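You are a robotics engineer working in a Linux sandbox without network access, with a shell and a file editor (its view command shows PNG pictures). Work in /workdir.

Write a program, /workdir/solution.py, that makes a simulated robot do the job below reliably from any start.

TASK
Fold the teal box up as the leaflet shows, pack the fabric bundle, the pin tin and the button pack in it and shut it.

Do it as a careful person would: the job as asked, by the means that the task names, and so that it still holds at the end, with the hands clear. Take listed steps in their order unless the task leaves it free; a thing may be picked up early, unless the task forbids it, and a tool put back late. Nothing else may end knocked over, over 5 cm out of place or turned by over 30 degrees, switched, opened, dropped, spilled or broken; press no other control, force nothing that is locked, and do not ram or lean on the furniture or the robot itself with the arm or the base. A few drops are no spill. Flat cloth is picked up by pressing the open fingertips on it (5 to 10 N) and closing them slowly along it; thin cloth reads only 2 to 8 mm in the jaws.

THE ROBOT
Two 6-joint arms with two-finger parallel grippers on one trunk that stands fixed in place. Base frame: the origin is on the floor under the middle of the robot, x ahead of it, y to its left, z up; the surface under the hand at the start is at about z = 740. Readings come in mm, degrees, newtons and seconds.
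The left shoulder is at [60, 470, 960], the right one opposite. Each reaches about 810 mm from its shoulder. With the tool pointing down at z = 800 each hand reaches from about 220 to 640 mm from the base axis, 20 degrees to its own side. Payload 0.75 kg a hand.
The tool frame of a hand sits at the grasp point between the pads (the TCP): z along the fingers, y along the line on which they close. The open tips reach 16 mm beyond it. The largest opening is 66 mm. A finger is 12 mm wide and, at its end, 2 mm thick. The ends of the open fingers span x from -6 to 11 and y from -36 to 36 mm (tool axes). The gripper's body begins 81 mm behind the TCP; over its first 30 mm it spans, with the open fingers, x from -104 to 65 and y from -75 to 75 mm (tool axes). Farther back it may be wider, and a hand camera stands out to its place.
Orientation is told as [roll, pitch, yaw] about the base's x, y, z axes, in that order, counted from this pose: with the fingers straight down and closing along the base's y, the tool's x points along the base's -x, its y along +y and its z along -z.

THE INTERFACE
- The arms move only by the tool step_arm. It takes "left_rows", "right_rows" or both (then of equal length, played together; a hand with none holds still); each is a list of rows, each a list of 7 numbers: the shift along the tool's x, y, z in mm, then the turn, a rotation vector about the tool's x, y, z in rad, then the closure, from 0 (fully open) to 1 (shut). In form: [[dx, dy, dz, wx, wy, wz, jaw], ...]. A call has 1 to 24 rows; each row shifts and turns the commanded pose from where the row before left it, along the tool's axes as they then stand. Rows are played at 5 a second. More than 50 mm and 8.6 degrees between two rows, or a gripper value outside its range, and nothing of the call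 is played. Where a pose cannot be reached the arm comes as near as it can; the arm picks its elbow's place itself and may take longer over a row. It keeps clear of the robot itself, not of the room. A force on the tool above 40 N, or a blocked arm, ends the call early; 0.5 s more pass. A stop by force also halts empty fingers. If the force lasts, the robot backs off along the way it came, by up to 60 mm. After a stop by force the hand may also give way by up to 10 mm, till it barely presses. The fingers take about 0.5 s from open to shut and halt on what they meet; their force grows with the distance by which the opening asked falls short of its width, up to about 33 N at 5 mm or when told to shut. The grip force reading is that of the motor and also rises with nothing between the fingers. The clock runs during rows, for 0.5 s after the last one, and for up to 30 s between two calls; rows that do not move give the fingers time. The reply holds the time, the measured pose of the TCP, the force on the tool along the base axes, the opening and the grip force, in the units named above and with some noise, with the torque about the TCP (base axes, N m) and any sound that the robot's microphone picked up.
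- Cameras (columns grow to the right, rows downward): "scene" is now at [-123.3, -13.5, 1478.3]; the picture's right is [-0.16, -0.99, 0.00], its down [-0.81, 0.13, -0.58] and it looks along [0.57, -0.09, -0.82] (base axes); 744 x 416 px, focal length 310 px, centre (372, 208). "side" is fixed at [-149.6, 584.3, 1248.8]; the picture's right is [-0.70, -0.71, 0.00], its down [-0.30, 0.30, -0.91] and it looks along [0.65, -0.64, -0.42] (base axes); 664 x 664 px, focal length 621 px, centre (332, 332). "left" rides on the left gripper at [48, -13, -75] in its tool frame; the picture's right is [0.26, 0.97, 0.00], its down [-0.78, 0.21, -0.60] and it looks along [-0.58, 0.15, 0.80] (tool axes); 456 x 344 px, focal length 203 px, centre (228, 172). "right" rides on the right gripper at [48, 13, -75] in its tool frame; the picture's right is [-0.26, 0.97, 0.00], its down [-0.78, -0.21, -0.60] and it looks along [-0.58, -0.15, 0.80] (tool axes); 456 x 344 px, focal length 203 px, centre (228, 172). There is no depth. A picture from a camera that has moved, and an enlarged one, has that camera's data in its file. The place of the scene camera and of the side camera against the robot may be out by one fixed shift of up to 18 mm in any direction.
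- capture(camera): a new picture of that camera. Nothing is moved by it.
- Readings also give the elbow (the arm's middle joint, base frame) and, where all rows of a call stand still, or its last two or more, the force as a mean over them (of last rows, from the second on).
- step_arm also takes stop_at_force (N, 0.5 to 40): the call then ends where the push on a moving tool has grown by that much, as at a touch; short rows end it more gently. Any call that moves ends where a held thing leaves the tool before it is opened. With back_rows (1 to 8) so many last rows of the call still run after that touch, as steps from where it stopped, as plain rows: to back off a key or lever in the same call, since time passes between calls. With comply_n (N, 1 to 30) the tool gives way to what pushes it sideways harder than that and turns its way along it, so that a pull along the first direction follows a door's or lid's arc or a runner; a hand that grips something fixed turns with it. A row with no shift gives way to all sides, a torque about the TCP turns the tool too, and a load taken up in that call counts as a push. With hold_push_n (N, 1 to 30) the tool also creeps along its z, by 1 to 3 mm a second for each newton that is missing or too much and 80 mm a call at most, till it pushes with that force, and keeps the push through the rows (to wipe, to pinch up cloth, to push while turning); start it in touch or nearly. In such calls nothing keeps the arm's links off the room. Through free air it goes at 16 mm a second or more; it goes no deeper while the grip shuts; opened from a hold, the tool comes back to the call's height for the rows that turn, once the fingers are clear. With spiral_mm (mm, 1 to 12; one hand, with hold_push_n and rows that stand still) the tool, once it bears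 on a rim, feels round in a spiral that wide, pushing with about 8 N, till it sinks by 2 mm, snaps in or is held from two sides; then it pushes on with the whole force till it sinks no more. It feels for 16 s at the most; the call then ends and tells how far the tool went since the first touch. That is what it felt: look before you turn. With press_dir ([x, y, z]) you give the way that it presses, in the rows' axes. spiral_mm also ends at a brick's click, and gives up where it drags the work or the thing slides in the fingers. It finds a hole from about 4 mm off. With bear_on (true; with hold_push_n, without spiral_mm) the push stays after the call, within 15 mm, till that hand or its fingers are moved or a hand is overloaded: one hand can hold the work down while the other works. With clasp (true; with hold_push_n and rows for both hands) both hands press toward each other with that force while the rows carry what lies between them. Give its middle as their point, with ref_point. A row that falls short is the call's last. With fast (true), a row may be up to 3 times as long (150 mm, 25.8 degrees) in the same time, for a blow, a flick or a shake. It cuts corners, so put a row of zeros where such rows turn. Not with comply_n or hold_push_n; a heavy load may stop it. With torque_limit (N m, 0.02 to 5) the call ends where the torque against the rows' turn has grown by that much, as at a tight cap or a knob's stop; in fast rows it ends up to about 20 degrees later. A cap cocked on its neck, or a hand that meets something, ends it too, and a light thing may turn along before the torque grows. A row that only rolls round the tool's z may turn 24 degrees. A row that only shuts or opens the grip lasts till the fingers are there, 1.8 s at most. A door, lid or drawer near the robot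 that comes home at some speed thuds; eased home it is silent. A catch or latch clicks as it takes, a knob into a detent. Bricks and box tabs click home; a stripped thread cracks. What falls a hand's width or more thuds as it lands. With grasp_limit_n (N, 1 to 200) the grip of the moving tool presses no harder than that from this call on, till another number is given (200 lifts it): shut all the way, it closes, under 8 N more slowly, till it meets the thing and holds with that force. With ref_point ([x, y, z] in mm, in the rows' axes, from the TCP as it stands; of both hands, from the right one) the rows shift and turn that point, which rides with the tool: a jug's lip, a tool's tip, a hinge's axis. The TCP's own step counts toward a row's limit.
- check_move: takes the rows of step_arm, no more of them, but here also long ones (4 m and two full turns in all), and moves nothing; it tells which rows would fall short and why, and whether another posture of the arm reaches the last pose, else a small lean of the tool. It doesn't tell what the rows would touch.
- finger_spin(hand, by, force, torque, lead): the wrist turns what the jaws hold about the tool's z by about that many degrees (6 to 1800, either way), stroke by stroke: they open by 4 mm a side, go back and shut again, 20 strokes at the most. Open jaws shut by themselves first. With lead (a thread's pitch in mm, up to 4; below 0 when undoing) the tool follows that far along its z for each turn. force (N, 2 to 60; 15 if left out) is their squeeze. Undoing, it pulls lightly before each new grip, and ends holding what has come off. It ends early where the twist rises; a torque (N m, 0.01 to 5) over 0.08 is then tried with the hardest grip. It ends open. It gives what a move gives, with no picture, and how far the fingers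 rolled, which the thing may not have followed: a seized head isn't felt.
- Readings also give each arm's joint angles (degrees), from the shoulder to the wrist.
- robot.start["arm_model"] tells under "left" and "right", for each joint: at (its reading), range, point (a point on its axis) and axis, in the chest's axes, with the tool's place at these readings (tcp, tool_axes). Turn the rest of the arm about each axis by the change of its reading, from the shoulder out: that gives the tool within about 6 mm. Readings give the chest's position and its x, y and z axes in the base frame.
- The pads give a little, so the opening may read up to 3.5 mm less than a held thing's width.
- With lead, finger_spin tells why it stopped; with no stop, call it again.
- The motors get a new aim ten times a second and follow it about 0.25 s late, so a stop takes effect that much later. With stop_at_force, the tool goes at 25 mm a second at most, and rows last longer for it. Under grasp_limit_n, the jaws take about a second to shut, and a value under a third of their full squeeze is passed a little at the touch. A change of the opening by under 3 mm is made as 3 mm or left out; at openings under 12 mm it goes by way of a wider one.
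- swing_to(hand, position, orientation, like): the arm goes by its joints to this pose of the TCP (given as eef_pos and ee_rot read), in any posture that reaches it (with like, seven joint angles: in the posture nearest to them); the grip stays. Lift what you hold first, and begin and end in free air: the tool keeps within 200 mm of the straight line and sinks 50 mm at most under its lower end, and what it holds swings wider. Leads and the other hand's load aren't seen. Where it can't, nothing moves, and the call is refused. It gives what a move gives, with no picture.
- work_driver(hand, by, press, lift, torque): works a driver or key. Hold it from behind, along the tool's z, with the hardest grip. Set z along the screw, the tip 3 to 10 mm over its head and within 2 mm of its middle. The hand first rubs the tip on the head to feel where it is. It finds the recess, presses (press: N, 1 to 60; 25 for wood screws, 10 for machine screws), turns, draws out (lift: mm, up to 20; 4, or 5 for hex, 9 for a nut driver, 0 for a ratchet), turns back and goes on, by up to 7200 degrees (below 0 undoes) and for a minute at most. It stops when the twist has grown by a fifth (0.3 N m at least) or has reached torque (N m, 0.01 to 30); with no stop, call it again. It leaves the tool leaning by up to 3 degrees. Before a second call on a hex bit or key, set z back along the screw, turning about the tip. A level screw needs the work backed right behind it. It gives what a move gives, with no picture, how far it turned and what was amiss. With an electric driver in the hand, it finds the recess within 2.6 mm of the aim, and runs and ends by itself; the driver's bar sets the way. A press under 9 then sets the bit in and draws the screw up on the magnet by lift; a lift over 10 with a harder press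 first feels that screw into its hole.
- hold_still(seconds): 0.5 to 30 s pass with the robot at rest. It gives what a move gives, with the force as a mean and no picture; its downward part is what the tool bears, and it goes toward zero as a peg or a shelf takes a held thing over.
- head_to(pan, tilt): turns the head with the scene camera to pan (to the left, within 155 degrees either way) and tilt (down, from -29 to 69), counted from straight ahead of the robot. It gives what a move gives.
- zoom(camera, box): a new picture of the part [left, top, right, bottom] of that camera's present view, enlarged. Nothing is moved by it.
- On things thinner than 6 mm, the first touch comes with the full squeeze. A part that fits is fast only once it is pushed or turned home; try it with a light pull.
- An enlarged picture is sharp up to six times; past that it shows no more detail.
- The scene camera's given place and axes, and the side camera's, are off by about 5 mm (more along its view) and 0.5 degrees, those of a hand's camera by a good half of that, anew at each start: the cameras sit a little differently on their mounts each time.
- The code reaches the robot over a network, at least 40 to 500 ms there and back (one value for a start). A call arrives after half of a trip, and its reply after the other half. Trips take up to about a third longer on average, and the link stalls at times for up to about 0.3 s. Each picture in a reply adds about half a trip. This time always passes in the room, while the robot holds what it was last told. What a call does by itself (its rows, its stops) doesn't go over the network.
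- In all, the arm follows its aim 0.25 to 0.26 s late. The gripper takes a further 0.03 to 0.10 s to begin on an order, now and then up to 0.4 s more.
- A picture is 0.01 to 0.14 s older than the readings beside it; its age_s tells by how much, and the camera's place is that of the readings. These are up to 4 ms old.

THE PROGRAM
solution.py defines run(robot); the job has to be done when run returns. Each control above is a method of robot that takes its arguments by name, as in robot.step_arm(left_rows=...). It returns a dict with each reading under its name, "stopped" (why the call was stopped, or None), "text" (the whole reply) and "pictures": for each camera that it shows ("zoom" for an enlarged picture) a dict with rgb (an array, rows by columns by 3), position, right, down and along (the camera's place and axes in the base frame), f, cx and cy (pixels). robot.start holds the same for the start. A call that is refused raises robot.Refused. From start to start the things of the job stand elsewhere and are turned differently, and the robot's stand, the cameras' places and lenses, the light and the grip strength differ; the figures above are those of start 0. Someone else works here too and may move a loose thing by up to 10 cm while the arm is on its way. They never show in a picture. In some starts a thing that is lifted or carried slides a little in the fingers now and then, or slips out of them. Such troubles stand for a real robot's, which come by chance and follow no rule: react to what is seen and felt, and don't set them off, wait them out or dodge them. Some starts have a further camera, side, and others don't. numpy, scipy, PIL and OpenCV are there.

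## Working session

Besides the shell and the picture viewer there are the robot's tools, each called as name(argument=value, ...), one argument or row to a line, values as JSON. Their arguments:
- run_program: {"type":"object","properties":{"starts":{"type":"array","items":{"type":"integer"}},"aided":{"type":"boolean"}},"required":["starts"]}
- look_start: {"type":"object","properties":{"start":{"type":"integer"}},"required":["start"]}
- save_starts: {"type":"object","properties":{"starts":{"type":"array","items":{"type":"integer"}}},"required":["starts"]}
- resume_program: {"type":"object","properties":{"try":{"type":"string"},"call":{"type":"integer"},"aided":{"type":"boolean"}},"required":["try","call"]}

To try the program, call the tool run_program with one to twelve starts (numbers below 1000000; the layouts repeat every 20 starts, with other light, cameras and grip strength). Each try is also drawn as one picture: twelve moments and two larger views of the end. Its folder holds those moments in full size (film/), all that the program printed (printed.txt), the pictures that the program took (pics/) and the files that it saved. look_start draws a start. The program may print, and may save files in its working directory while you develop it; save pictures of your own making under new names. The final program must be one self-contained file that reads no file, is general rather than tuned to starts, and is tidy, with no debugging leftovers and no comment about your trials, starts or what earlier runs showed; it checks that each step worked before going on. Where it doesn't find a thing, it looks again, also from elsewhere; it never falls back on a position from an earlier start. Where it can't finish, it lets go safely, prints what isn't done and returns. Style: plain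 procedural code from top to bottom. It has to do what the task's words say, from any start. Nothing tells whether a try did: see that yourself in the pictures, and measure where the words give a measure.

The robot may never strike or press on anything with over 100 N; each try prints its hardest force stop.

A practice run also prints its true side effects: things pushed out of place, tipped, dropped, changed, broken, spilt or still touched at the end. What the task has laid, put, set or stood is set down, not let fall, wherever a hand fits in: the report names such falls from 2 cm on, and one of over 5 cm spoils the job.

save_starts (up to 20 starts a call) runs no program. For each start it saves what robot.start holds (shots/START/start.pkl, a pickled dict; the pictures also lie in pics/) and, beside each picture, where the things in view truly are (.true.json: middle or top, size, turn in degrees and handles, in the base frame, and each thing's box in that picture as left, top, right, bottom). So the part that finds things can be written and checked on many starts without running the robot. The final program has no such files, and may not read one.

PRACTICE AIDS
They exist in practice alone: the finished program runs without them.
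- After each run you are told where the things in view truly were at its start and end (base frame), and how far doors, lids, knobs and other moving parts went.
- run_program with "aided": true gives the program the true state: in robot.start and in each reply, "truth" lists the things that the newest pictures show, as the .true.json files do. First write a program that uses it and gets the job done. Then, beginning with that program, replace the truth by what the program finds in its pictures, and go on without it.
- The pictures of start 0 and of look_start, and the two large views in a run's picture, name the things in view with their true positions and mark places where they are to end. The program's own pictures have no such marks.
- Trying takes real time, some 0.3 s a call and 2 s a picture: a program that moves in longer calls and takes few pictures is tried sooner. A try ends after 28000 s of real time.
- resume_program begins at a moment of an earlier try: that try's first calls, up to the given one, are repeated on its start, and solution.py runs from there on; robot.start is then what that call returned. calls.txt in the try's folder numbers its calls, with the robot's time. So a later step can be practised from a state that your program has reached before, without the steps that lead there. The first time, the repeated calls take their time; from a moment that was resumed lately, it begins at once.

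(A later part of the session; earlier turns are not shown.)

```bash
cd /workdir && cat dev/look.py
```

```text
# ---------------------------------------------------------------- the blank and the cameras

CARD = 3.0
HALF_OUTLINE = [(0, -193), (27, -193), (29.3, -196.3), (60.3, -196.3), (63, -193), (75.7, -193), (78.6, -138.7), (83, -138.7),
                (83, -86.6), (85, -86.6), (85, -143), (120.3, -143), (130.3, -123), (130.3, -84), (132.5, -84), (132.5, 83.7),
                (130.3, 83.7), (130.3, 121.4), (120.3, 141.7), (85, 141.7), (85, 84), (81.5, 84), (81.5, 137.8), (77.2, 137.8),
                (77.2, 143.6), (84, 145.2), (91.8, 149), (103.3, 161.3), (111.8, 175), (120, 191.6), (120, 277.4), (78, 293.8),
                (77.5, 301.5), (72.3, 301.5), (60.7, 343.8), (0, 343.8)]
SLOT = [(26.4, -82.4), (63.1, -82.4), (63.1, -77.8), (26.4, -77.8)]
MAP_CORNER = np.array([-240.0, -300.0])
MAP_SCALE = 3


def outline_map():
    """Signed distance to the flat blank's outline, on a grid in the blank's own frame."""
    inside = np.zeros((750 * MAP_SCALE, 480 * MAP_SCALE), np.uint8)
    for shape, value in ((HALF_OUTLINE, 1), (SLOT, 0)):
        for side in (1, -1):
            corners = (np.array(shape) * [side, 1] - MAP_CORNER) * MAP_SCALE
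            cv2.fillPoly(inside, [np.round(corners * 16).astype(np.int32)], value, shift=4)
    return (cv2.distanceTransform(1 - inside, cv2.DIST_L2, 5) - cv2.distanceTransform(inside, cv2.DIST_L2, 5)) / MAP_SCALE


def off_outline(xy):
    grid = (xy - MAP_CORNER) * MAP_SCALE
    return ndimage.map_coordinates(state["outline"], [grid[..., 1], grid[..., 0]], order=1, mode="nearest")


def camera_pose(name, picture, q=None):
    """Place and axes (right, down, along) of a picture's camera, corrected by the calibration."""
    at = np.array(picture["position"], float)
    A = Rotation.from_matrix(np.array([picture["right"], picture["down"], picture["along"]], float).T).as_matrix()
    if name == "scene":
        return at + state["scene"][:3], A @ turn(state["scene"][3:])
    q = state[name]["q"] if q is None else q
    _, _, told, T = chain(name, q)
    p, R = tip_pose(name, q)
    mount = state[name]["mount"]
    return p + R @ (T.T @ (at - told) + mount[:3] - TIP), R @ turn(mount[3:]) @ T.T @ A


def take(name, around=None, radius=None):
    """A picture with its calibrated camera; enlarged to the ball of `radius` about `around` if given."""
    if around is None:
        picture = robot.capture(camera=name)["pictures"][name]
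        state[name + " view"] = dict(picture, q=state[name]["q"] if name in HANDS else None)
    else:
        whole = dict(state[name + " view"])
        whole["at"], whole["axes"] = camera_pose(name, whole, whole.get("q"))
        if name in HANDS:
            (p0, R0), (p1, R1) = tip_pose(name, whole["q"]), tip(name)
            whole["at"], whole["axes"] = p1 + R1 @ R0.T @ (whole["at"] - p0), R1 @ R0.T @ whole["axes"]
        height, width = whole["rgb"].shape[:2]
        half = min(max(radius * whole["f"] / np.linalg.norm(around - whole["at"]), height / 12), height / 2)
        half = np.array([half * width / height, half])
        middle = np.clip(project(whole, around), half, [width, height] - half)
        picture = robot.zoom(camera=name, box=[int(x) for x in np.r_[middle - half, middle + half]])["pictures"]["zoom"]
    picture = dict(picture, name=name)
    picture["at"], picture["axes"] = camera_pose(name, picture)
    return picture


def project(picture, points):
    local = (np.asarray(points, float) - picture["at"]) @ picture["axes"]
    return local[..., :2] / local[..., 2:] * picture["f"] + [picture["cx"], picture["cy"]]


def sight_lines(picture, pixels):
    flat = (np.asarray(pixels, float) - [picture["cx"], picture["cy"]]) / picture["f"]
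    return np.concatenate([flat, np.ones_like(flat[..., :1])], -1)


def on_level(picture, pixels, z):
    lines = sight_lines(picture, pixels) @ picture["axes"].T
    return picture["at"] + lines * (z - picture["at"][2]) / np.minimum(lines[..., 2:], -1e-3)


def teal_mask(picture):
    rgb = cv2.GaussianBlur(picture["rgb"].astype(np.float32), (0, 0), 0.7)
    r, g, b = np.moveaxis(rgb, 2, 0)
    return (((g + b) / 2 - r) / (rgb.mean(2) + 20) > 0.25) & (g > 0.85 * b) & (b > 0.7 * g), rgb


def blank_edge(picture):
    """Sub-pixel points where the large teal patches border on something light."""
    mask, rgb = teal_mask(picture)
    count, labels, stats, _ = cv2.connectedComponentsWithStats(mask.astype(np.uint8))
    if count < 2:
        return np.zeros((0, 2)), mask
    mask = np.isin(labels, 1 + np.flatnonzero(stats[1:, 4] > 0.15 * stats[1:, 4].max()))
    contours, _ = cv2.findContours(mask.astype(np.uint8), cv2.RETR_LIST, cv2.CHAIN_APPROX_NONE)
    points = np.concatenate(contours)[:, 0]
    points = points[(points > 5).all(1) & (points < np.array(mask.shape[::-1]) - 6).all(1)]
    dy, dx = np.gradient(cv2.GaussianBlur(mask.astype(np.float32), (0, 0), 1.5))
    outward = -np.c_[dx[points[:, 1], points[:, 0]], dy[points[:, 1], points[:, 0]]]
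    outward /= np.linalg.norm(outward, axis=1, keepdims=True) + 1e-9
    steps = np.arange(-4, 4.1, 0.5)
    across = points[:, None] + outward[:, None] * steps[:, None]
    r, g, b = (ndimage.map_coordinates(rgb[..., k], [across[..., 1], across[..., 0]], order=1) for k in range(3))
    teal = (g + b) / 2 - r
    clear = (r[:, -1] > 0.9 * g[:, 0]) & (teal[:, 0] - teal[:, -1] > 12)
    share = np.clip((teal - teal[:, -1:]) / np.maximum(teal[:, :1] - teal[:, -1:], 1), 0, 1)
    return (points + outward * (steps[0] + 0.5 * (share.sum(1) - 0.5))[:, None])[clear] + 0.5, mask


def slope(function, x, step):
    return np.array([(function(x + d) - function(x - d)) / (2 * step) for d in np.eye(len(x)) * step]).T


def robust_fit(function, x, scales):
    for scale in scales:
        fit = least_squares(function, x, lambda x: slope(function, x, 0.3), loss="cauchy", f_scale=scale, max_nfev=30)
        x = fit.x
    return fit


def find_blank(picture):
    """Middle of the floor panel and turn (x, y, angle) of the flat blank, or None."""
    pixels, mask = blank_edge(picture)
    if len(pixels) < 150:
        return None
    edge = on_level(picture, pixels[::max(1, len(pixels) // 400)], TABLE + CARD)[:, :2]
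    middle = np.median(on_level(picture, np.argwhere(mask)[::20, ::-1], TABLE + CARD)[:, :2], 0)

    def misses(x):
        return off_outline((edge - x[:2]) @ rz(x[2] / 200)[:2, :2])

    guesses = [np.r_[middle + [dx, dy] - rz(a)[:2, 1] * 70, a * 200]
               for a in np.radians(np.arange(0, 360, 6)) for dx in range(-60, 61, 20) for dy in range(-60, 61, 20)]
    guesses.sort(key=lambda x: np.minimum(np.abs(misses(x)), 15).mean())
    fit = min((robust_fit(misses, x, (8, 2)) for x in guesses[:5]), key=lambda fit: fit.cost)
    return fit.x / [1, 1, 200] if np.mean(np.abs(fit.fun) < 8) > 0.7 else None


def blank_frame(place):
    return np.array([place[0], place[1], TABLE]), rz(place[2])


def camera_over_blank(picture, place):
    """The camera's pose in the blank's frame, from the outline, with its weights; None if unclear."""
    pixels, _ = blank_edge(picture)
    if len(pixels) < 120:
        return None
    lines = sight_lines(picture, pixels[::max(1, len(pixels) // 500)])
    origin, B = blank_frame(place)
    at, A = B.T @ (picture["at"] - origin), B.T @ picture["axes"]

    def misses(x):
        rays = lines @ (turn(x[3:] / 200) @ A).T
        depth = (CARD - at[2] - x[2]) / np.minimum(rays[:, 2], -0.05)
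        return np.r_[off_outline((at + x[:3] + rays * depth[:, None])[:, :2]) * picture["f"] / depth, 0.03 * x]

    for start in [np.zeros(6)] + list(np.eye(6)[3:] * 20) + list(np.eye(6)[3:] * -20):
        fit = robust_fit(misses, start, (10, 3, 0.7))
        if np.mean(np.abs(fit.fun[:-6]) < 1.2) > 0.78:
            spread = 4 * np.linalg.inv(fit.jac.T @ fit.jac) + 0.09 * np.eye(6)
            return at + fit.x[:3], turn(fit.x[3:] / 200) @ A, np.linalg.cholesky(np.linalg.inv(spread)).T
    return None


def set_calibration(x):
    """Unpacks the calibration numbers, each in units of its expected size."""
    state["scene"] = x[:6] * np.r_[[12] * 3, [0.009] * 3]
    for hand, y in zip(HANDS, x[6:36].reshape(2, 15)):
        offset = y[:6] * np.radians([1, 0.4, 0.4, 4, 4, 5])
        ahead = np.radians([0, 10, 110, 0, 60, 0])
        shift = chain(hand, ahead)[2] - chain(hand, ahead + offset)[2] + 2.5 * y[6:9]
        state[hand].update(offset=offset, shift=shift, mount=y[9:] * np.r_[[3] * 3, [0.005] * 3])


def fit_calibration(views, places):
    """Joint offsets, camera mounts and the blank's places that agree best with all views."""
    def misses(x):
        set_calibration(x[:36])
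        out = [x[:36]]
        for name, picture, q, index, (at, A, weights) in views:
            origin, B = blank_frame(x[36:].reshape(-1, 3)[index] / [1, 1, 200])
            p, R = camera_pose(name, picture, q)
            out.append(weights @ np.r_[B.T @ (p - origin) - at, 200 * turn_of(B.T @ R @ A.T)])
        return np.concatenate(out)

    x = np.r_[state["calibration"], (np.array(places) * [1, 1, 200]).ravel()]
    fit = least_squares(misses, x, loss="soft_l1", f_scale=3, max_nfev=12)
    state["calibration"] = fit.x[:36]
    set_calibration(fit.x[:36])
    return list(fit.x[36:].reshape(-1, 3) / [1, 1, 200]), np.sqrt(np.mean(fit.fun[36:] ** 2))


def rest_station(hand):
    """A pose beside the box from which the hand's camera sees it."""
    side = 1 if hand == "left" else -1
    return np.array([370.0, 400.0 if side > 0 else -470.0, 960.0]), rz(np.radians(-80 * side)) @ DOWN, OPENING


def look_for_blank():
    for _ in range(3):
        place = find_blank(take("scene"))
        if place is not None:
            origin, B = blank_frame(place)
            picture = take("scene", origin + B @ [0, 70, 0], 210)
            seen = camera_over_blank(picture, place)
            if seen:
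                return place, picture, seen
        move(**{hand: (rest_station(hand)[0] + [-40, 100 if hand == "left" else -100, 0], DOWN, OPENING) for hand in HANDS}, swing=True)
    raise Trouble("the flat box isn't to be seen")


def survey_stations(hand, place):
    """Poses of varied lean and roll from which the hand's camera sees much of the blank's outline."""
    origin, B = blank_frame(place)
    side = 1 if hand == "left" else -1
    stations = []
    for out, across, roll, height, shift in ((10, 0, 0, 230, 0), (25, 25, -50, 150, -50), (15, 0, -115, 130, 40), (25, -25, -50, 110, 70),
                                             (10, -30, 0, 90, 0), (-5, 0, 50, 120, 60), (15, 0, 115, 110, -30), (30, 22, 50, 130, 0)):
        target = origin + B @ [0, shift - 30 * side, 0]
        heading = np.arctan2(*(target - SHOULDER[hand])[1::-1])
        R = rz(heading) @ ry(np.radians(-out)) @ rx(np.radians(across)) @ DOWN @ rz(np.radians(roll) * side)
        view = R @ [-0.45, 0, 0.89]
        p = target + view * height / view[2]
        p[0] = max(p[0], 300)
        back = unit((SHOULDER[hand] - p) * [1, 1, 0])
        while np.linalg.norm(p - (HAND + TIP[2]) * R[:, 2] - SHOULDER[hand]) > 565:
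            p = p + 10 * back
        if posture(hand, p, R) is not None:
            stations.append((p, R, OPENING))
    return stations


SPOT = np.array([405.0, -25.0, np.radians(195)])


def off_spot(place):
    return max(np.linalg.norm((place - SPOT)[:2]), 200 * abs(wrap(place[2] - SPOT[2])))


def drag_blank(place):
    """Presses on the blank with both hands and slides it toward the spot where it is folded."""
    origin, B = blank_frame(place)
    flat = max(state["fold"].values(), default=0) < 30
    spots = [np.array([x, y, CARD]) for y in (-140, -100, -60, -20) for x in (0, -40, 40) if flat or (x, y) == (0, -20)]
    spots = [s for s in spots if (origin + B @ s)[0] > 300 and np.linalg.norm((origin + B @ s - SHOULDER["left"])[:2]) < 705]
    points = {"left": spots[0], "right": [-20, 220, CARD]} if spots else {"right": [0, 70, CARD]}
    step = np.r_[(SPOT - place)[:2], wrap(SPOT[2] - place[2]) if spots else 0]

    def at(hand, share):
        origin, B = blank_frame(place + share * step)
        return origin + B @ points[hand]

    def tool(hand, share):
        p = at(hand, share)
        lean = next((a for a in range(10, 36, 5) if wrist_reach(hand, p, leaning(hand, p, a)) < 560), 35)
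        return leaning(hand, p, lean)

    move(**{hand: (at(hand, 0) + [0, 0, 60 if flat else 100], tool(hand, 0), 8) for hand in points}, swing=True, within=4)
    move(**{hand: (at(hand, 0) - [0, 0, 9], tool(hand, 0), 8) for hand in points}, speed=10)
    high = {hand: [0, 0, tip(hand)[0][2] - TABLE - CARD] for hand in points}
    push = np.array([0, 0, -4.0])
    move(**{hand: [(at(hand, s) + high[hand], tool(hand, s), 8, push) for s in np.linspace(0, 1, 4)] for hand in points}, speed=10)
    for _ in range(2):
        move(**{hand: (*goal(hand)[:3], goal(hand)[3] + np.clip(felt_force(hand), -2, 2) * [1, 1, 0, 0, 0, 0]) for hand in points})
    move(**{hand: [(tip(hand)[0] + [0, 0, z], tool(hand, 1), 8) for z in (10, 90)] for hand in points}, speed=20)
    move(**{hand: rest_station(hand) for hand in HANDS}, speed=45, swing=True)


def bring_to_spot(within):
    for _ in range(4):
        place, picture, seen = look_for_blank()
        if off_spot(place) < within:
            return place, picture, seen
        drag_blank(place)
    raise Trouble("the flat box can't be slid to where both hands reach it")


def calibrate():
    """Finds the blank and, with it as the target, the true geometry of both arms and the cameras."""
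    state["outline"] = outline_map()
    state["calibration"] = np.zeros(36)
    set_calibration(state["calibration"])
    move(**{hand: rest_station(hand) for hand in HANDS}, within=5, swing=True)
    note(robot.head_to(pan=0, tilt=54))
    place, picture, seen = bring_to_spot(25)
    places, views = [place], [("scene", picture, None, 0, seen)]
    for hand in HANDS:
        for _ in range(3):
            found = []
            for station in survey_stations(hand, places[-1]):
                move(**{hand: station}, speed=45, within=50, swing=True)
                picture = take(hand)
                seen = camera_over_blank(picture, places[-1])
                if seen:
                    found.append((hand, picture, state[hand]["q"], len(places) - 1, seen))
                    if len(found) in (1, 3):
                        places, _ = fit_calibration(views + found, places)
            move(**{hand: rest_station(hand)}, speed=45, swing=True)
            place, picture, seen = look_for_blank()
            if np.linalg.norm((place - places[-1])[:2]) < 4 and abs(wrap(place[2] - places[-1][2])) < 0.02 and len(found) >= 5:
                views += found
                break
            places.append(place)
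            views.append(("scene", picture, None, len(places) - 1, seen))
        else:
            raise Trouble(f"the {hand} arm can't be calibrated")
        places, miss = fit_calibration(views, places)
    state["box"] = blank_frame(bring_to_spot(10)[0])
    return miss, len(views)
```

```bash
cd /workdir && cat dev/track.py dev/dbg.py dev/f1.py
```

```text
# ---------------------------------------------------------------- the box as it is being folded

def mirrored(half):
    return half + [(-x, y) for x, y in reversed(half)]


# name: (panel it hangs on, a point of its crease, the way from the crease into the panel, outline), all on the flat blank
PANELS = {
    "floor": (None, None, None, mirrored([(81.5, -86.6), (81.5, 86.5)])),
    "front": ("floor", (0, -86.6), (0, -1), mirrored([(83, -137.8), (83, -86.6)])),
    "top": ("front", (0, -137.8), (0, -1), mirrored([(78.6, -144.4), (78.6, -137.8)])),
    "inner": ("top", (0, -144.4), (0, -1), mirrored([(75.7, -193), (78.3, -144.4)])),
    "back": ("floor", (0, 86.5), (0, 1), mirrored([(81.5, 86.5), (81.5, 137.4)])),
    "lid": ("back", (0, 137.4), (0, 1), mirrored([(77.2, 137.4), (77.2, 300.8)])),
    "flap": ("lid", (0, 300.8), (0, 1), mirrored([(72.3, 300.8), (60.7, 343.8)])),
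}
for sign, where in ((1, "near"), (-1, "far")):
    for name, parent, crease, way, corners in (
            ("side", "floor", (81.5, 0), (1, 0), [(81.5, -84), (132.5, -84), (132.5, 84), (81.5, 84)]),
            ("front ear", where + " side", (0, -83.2), (0, -1), [(85, -84), (85, -143), (120.3, -143), (130.3, -123), (130.3, -84)]),
            ("back ear", where + " side", (0, 83.2), (0, 1), [(85, 84), (130.3, 84), (130.3, 121.4), (120.3, 141.7), (85, 141.7)]),
            ("wing", "lid", (77.2, 0), (1, 0), [(77.2, 143.6), (91.8, 149), (111.8, 175), (120, 191.6), (120, 277.4), (77.2, 293.8)])):
        PANELS[f"{where} {name}"] = (parent, (sign * crease[0], crease[1]), (sign * way[0], way[1]), [(sign * x, y) for x, y in corners])


def panel_frame(name, angles):
    """Turn and shift that carry points of the flat blank to where the panel is, in the box's frame."""
    parent, crease, way, _ = PANELS[name]
    if parent is None:
        return np.eye(3), np.zeros(3)
    R, shift = panel_frame(parent, angles)
    crease = np.r_[crease, CARD / 2]
    fold = turn(np.radians(angles.get(name, 0.0)) * np.array([way[1], -way[0], 0]))
    return R @ fold, shift + R @ (crease - fold @ crease)


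def on_panel(name, angles, point):
    R, shift = panel_frame(name, angles)
    return np.asarray(point, float) @ R.T + shift


def cut_edges():
    """Points along the card's cut edges, each with its outward direction and the number of its panel."""
    points = []
    for number, (_, _, _, corners) in enumerate(PANELS.values()):
        corners = np.array(corners, float)
        for a, b in zip(corners, np.roll(corners, 1, 0)):
            outward = unit([b[1] - a[1], a[0] - b[0]])
            outward *= np.sign(outward @ (a - corners.mean(0)))
            count = max(1, round(np.linalg.norm(b - a) / EDGE_STEP))
            for s in (np.arange(count) + 0.5) / count:
                p = a + s * (b - a)
                if not any(inside_panel(other, p + 4 * outward) for other in PANELS if joined(other, list(PANELS)[number])):
                    points.append([*p, CARD / 2, *outward, 0, number])
    points = np.array(points)
    return points[:, :3], points[:, 3:6], points[:, 6].astype(int)


def joined(a, b):
    return PANELS[a][0] == b or PANELS[b][0] == a


def inside_panel(name, point):
    return cv2.pointPolygonTest(np.float32(PANELS[name][3]), (float(point[0]), float(point[1])), False) >= 0


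def panel_map():
    """The number of the panel at each square millimetre of the flat blank; -1 beside it."""
    numbers = np.full((750, 480), -1, np.int16)
    for number, (_, _, _, corners) in enumerate(PANELS.values()):
        cv2.fillPoly(numbers, [np.round(corners - MAP_CORNER).astype(np.int32)], number)
    return numbers


CREASES = [name for name in PANELS if name != "floor"]
EDGE_STEP = 5.0
EDGES = cut_edges()
PANEL_MAP = panel_map()
SLABS = [np.array([(x, y, z) for x, y in corners for z in (CARD / 2, CARD)]) for _, _, _, corners in PANELS.values()]


def balanced(picture):
    """The picture's colours as shares of the table's colour."""
    rgb = cv2.GaussianBlur(picture["rgb"].astype(np.float32), (0, 0), 0.6)
    light = rgb.min(2) > np.percentile(rgb.min(2), 70)
    return rgb / np.median(rgb[light], 0)


def box_evidence(picture):
    """Per pixel: how much it looks like a face of the card (or, below zero, like none), and like a cut edge."""
    rgb = balanced(picture)
    r, g, b = np.moveaxis(rgb, 2, 0)
    grey = rgb.mean(2)
    tint = (np.minimum(g, b) - r) / (grey + 0.08)
    face = np.clip((tint - 0.3) / 0.2, -1, 1)
    robot_part = cv2.morphologyEx(np.uint8((grey < 0.4) & (np.abs(tint) < 0.2)), cv2.MORPH_OPEN, np.ones((7, 7), np.uint8))
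    walled_in = ndimage.binary_fill_holes(ndimage.binary_closing(face > 0, iterations=3)) & (face < 0)
    patches = cv2.morphologyEx(np.uint8(walled_in), cv2.MORPH_OPEN, np.ones((7, 7), np.uint8))
    known = cv2.dilate(robot_part | patches, np.ones((5, 5), np.uint8)) == 0
    warm = (r - g) / (grey + 0.08)
    edge = np.clip(cv2.morphologyEx(warm, cv2.MORPH_TOPHAT, np.ones((9, 9), np.uint8)) / 0.3 - 0.4, -0.4, 1)
    return np.float32(face * known), np.float32(cv2.GaussianBlur(edge * known, (0, 0), 0.8))


def box_match(picture, evidence, place, angles):
    """How well the box, so placed and folded, explains the picture; in pixels."""
    origin, B = blank_frame(place)
    frames = [panel_frame(name, angles) for name in PANELS]
    turns = np.array([B @ R for R, _ in frames])
    shifts = np.array([origin + B @ shift for _, shift in frames])
    cover = np.zeros(evidence[0].shape, np.uint8)
    for slab, R, shift in zip(SLABS, turns, shifts):
        hull = cv2.convexHull(np.float32(project(picture, slab @ R.T + shift) - 0.5))
        cv2.fillConvexPoly(cover, np.int32(hull * 16), 1, shift=4)
    points, outward, owner = EDGES
    points = np.einsum("nij,nj->ni", turns[owner], points) + shifts[owner]
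    sight = picture["at"] - points
    distance = np.linalg.norm(sight, axis=1)
    facing = np.maximum((np.einsum("nij,nj->ni", turns[owner], outward) * sight).sum(1), 0) / distance
    flat, toward = (points - shifts[:, None]) @ turns, sight @ turns
    share = (CARD / 2 - flat[..., 2]) / np.where(np.abs(toward[..., 2]) < 1e-6, 1e-6, toward[..., 2])
    hit = np.clip(flat[..., :2] + share[..., None] * toward[..., :2] - MAP_CORNER, 0, [479, 749]).astype(int)
    hidden = ((share * distance > 2) & (PANEL_MAP[hit[..., 1], hit[..., 0]] == np.arange(len(PANELS))[:, None])).any(0)
    area = ~hidden * facing * CARD * EDGE_STEP * (picture["f"] / distance) ** 2
    pixels = project(picture, points)[:, ::-1].T - 0.5
    face, edge = (ndimage.map_coordinates(e, pixels, order=1) for e in evidence)
    return cv2.mean(evidence[0], cover)[0] * cv2.countNonZero(cover) + area @ (3 * edge - face), cover


def fit_box(pictures, place, angles, free):
    """The place and the `free` angles that explain the pictures best. The first picture alone fixes the place."""
    evidence = [box_evidence(picture) for picture in pictures]
    count = 3 + len(free)
    start = np.r_[place[:2], np.degrees(place[2]), [angles.get(name, 0.0) for name in free], np.zeros(2 * len(pictures) - 2)]
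    known = {}

    def unpack(x):
        return np.r_[x[:2], np.radians(x[2])], {**angles, **dict(zip(free, np.clip(x[3:count], -5, 150)))}

    def match(k, x):
        slip = np.r_[0, 0, x[count:]][2 * k:2 * k + 2]
        key = (k, *x[:count], *slip)
        if key not in known:
            picture = dict(pictures[k], at=pictures[k]["at"] + pictures[k]["axes"][:, :2] @ slip)
            known[key] = box_match(picture, evidence[k], *unpack(x))[0] - 3 * slip @ slip
        return known[key]

    def score(x):
        return sum(match(k, x) for k in range(len(pictures))) - 1.5 * np.abs(x - start)[3:count].sum()

    single = list(np.diag(np.r_[1, 1, 0.4, [1.2] * len(free), np.ones(len(start) - count)]))
    ways = single + [single[2] + single[0] * k for k in (-0.8, 0.8)]
    ways += [single[3 + i] - k * single[3 + j] for i, a in enumerate(free) for j, b in enumerate(free) if PANELS[b][0] == a for k in (1, 1.4)]
    x, best = start, score(start)
    for step in (8, 4, "sweep", 4, 2, "sweep", 2, 1, 0.5):
        if step == "sweep":
            for k in range(3, count):
                best, x = max(((score(y), y) for y in [x] + [np.r_[x[:k], a, x[k + 1:]] for a in range(-4, 125, 4)]), key=lambda t: t[0])
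            continue
        for _ in range(8):
            before = best
            for way in ways:
                for sign in (1, -1):
                    while (trial := score(x + sign * step * way)) > best:
                        x, best = x + sign * step * way, trial
            if best == before:
                break
    place, angles = unpack(x)
    place = fit_box(pictures[:1], place, angles, ())[0] if len(pictures) > 1 else place
    return place, angles, agreement(pictures[0], evidence[0], place, angles)


def agreement(picture, evidence, place, angles):
    """The overlap of the box, so placed and folded, with the card in the picture; from 0 to 1."""
    cover = box_match(picture, evidence, place, angles)[1] > 0
    patches, _ = ndimage.label(evidence[0] > 0)
    card = np.isin(patches, patches[cover & (patches > 0)])
    return np.sum(cover & card) / max(1, np.sum((cover & (evidence[0] != 0)) | card))


def box_place():
    origin, B = state["box"]
    return np.array([origin[0], origin[1], np.arctan2(B[1, 0], B[0, 0])])


def at_rest(hand):
    return np.linalg.norm(goal(hand)[0] - rest_station(hand)[0]) < 25


def locate(*free, expect={}, expect_place=None):
    """Measures where the box stands and how far the named creases are folded; looks further if it isn't as expected."""
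    place = box_place() if expect_place is None else expect_place
    angles = {**state["fold"], **expect}
    for radius in (220, 330, 330):
        middle = blank_frame(place)[0] + blank_frame(place)[1] @ [0, 70, 50]
        pictures = [take(name, middle, radius) for name in ["scene"] + [hand for hand in HANDS if at_rest(hand)]]
        if radius > 220:
            around = [place + [dx, dy, a] for dx, dy in ((0, 0), (70, 0), (-70, 0), (0, 70), (0, -70)) for a in (0, -0.4, 0.4)]
            place = max((fit_box(pictures[:1], guess, angles, ()) for guess in around), key=lambda fit: fit[2])[0]
            free = CREASES
        place, found, share = fit_box(pictures, place, angles, free)
        seen(pictures, place, found, free, share)
        if share > 0.88:
            state.update(box=blank_frame(place), fold=found)
            return
    raise Trouble("the box doesn't look as it should")
import pickle, time
np.set_printoptions(precision=1, suppress=True, linewidth=200)
TRUE={}; NC=[0]; DATA=[]; VERBOSE=[True]
NAMES={'right side':'near side','left side':'far side','right front ear':'near front ear','left front ear':'far front ear','right back ear':'near back ear','left back ear':'far back ear',
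 'front wall':'front','wall top':'top','inner wall':'inner','back wall':'back','lid':'lid','lid flap':'flap','right lid wing':'near wing','left lid wing':'far wing'}
SHORT={'near side':'RS','far side':'LS','near front ear':'RFE','far front ear':'LFE','near back ear':'RBE','far back ear':'LBE','front':'FW','top':'WT','inner':'IW','back':'BW','lid':'L','flap':'LF','near wing':'RW','far wing':'LW'}
class Counting:
    def __init__(s,r): s.r=r; s.start=r.start; s.Refused=r.Refused
    def __getattr__(s,k):
        f=getattr(s.r,k)
        def g(**kw):
            o=f(**kw); NC[0]+=1
            if k=='step_arm': TRUE.clear()
            if 'truth' in o and o.get('pictures'):
                TRUE.update({t['name']:t for t in o['truth']})
            if o.get('stopped'): log('  stopped:',o['stopped'][:90])
            if o.get('heard'): log('  heard:',o['heard'])
            return o
        return g
def log(*a):
    open('log.txt','a').write(f'[{NC[0]}] '+' '.join(map(str,a))+'\n')
def true_fold(): return {NAMES[n[9:]]:t['now'] for n,t in TRUE.items() if n[9:] in NAMES and 'now' in t}
def truth_line():
    t=TRUE.get('teal box'); f=true_fold()
    return (f"box {[int(x) for x in t['centre']]} y{t['yaw']:.0f} t{t['tilt']} " if t else '')+' '.join(f"{SHORT[n]}={f[n]:.0f}" for n in SHORT if n in f and abs(f[n])>1.5)
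def hands_line():
    c,B=state['box']; o=[]
    for h in HANDS:
        p,R=tip(h); g=goal(h)
        if abs(p[1])<330: o.append(f"{h[0]} p={(B.T@(p-c)).round().astype(int)} e={(B.T@(p-g[0])).round().astype(int)} F={(B.T@np.array(state['reply'][h+'_wrist_force'])).round().astype(int)} w={state['reply'][h+'_width']}")
    return ' | '.join(o)
def debug(tag):
    if not VERBOSE[0]: return
    take('scene',*((on_box(0,-70,40),105) if folded('inner')<90 or folded('front')<80 else (on_box(0,80,70),180)))
    log(' ',tag+':',truth_line(),'|',hands_line())
def checkpoint():
    pickle.dump({k:v for k,v in state.items() if k not in('outline',) and not k.startswith('_')},open(f'ck{NC[0]}.pkl','wb'))
def seen(pictures,place,found,free,share):
    import sys
    tag=sys._getframe(2).f_code.co_name; t=TRUE.get('teal box'); f=true_fold()
    err=np.r_[place[:2]-t['centre'][:2],np.degrees(wrap(place[2]-np.radians(t['yaw'])))] if t else None
    log(f"{tag}: at {place[:2].round().astype(int)} y{np.degrees(place[2])%360:.0f} err {err} t{t and t['tilt']} ag {share:.2f} "+' '.join(f"{SHORT[n]}={found[n]:.0f}/{f.get(n,np.nan):.0f}" for n in free)+' ; '+' '.join(f"{SHORT[n]}={f[n]:.0f}" for n in f if n not in free and abs(f[n]-found.get(n,0))>4))
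    pickle.dump(dict(tag=tag,pics=[{k:p[k] for k in('rgb','at','axes','f','cx','cy')} for p in pictures],prior=(box_place(),dict(state['fold'])),place=place,found=found,free=free,truth=dict(TRUE),true_fold=f),open(f'loc{NC[0]}.pkl','wb'))
    if share>0.88:
        state.update(box=blank_frame(place),fold=found); checkpoint()
def guarded(f):
    import traceback
    try: f()
    except Exception as e:
        fr=[x for x in traceback.extract_tb(e.__traceback__) if x.name not in('move','guarded','repeat_until','<lambda>')]
        print('FAILED',NC[0],repr(e)[:150],[f'{x.name}:{x.lineno}' for x in fr[-3:]]); log('FAILED',repr(e))
        try: debug('failed')
        except Exception: pass
    print('end',NC[0],truth_line())
def job():
    state['fold']={}
    log('cal',calibrate()); locate()
    raise_sides()
    tuck_ears()
    close_front()
    prepare_lid()
    shut_lid()
def run(r):
    begin(Counting(r)); guarded(job)
```

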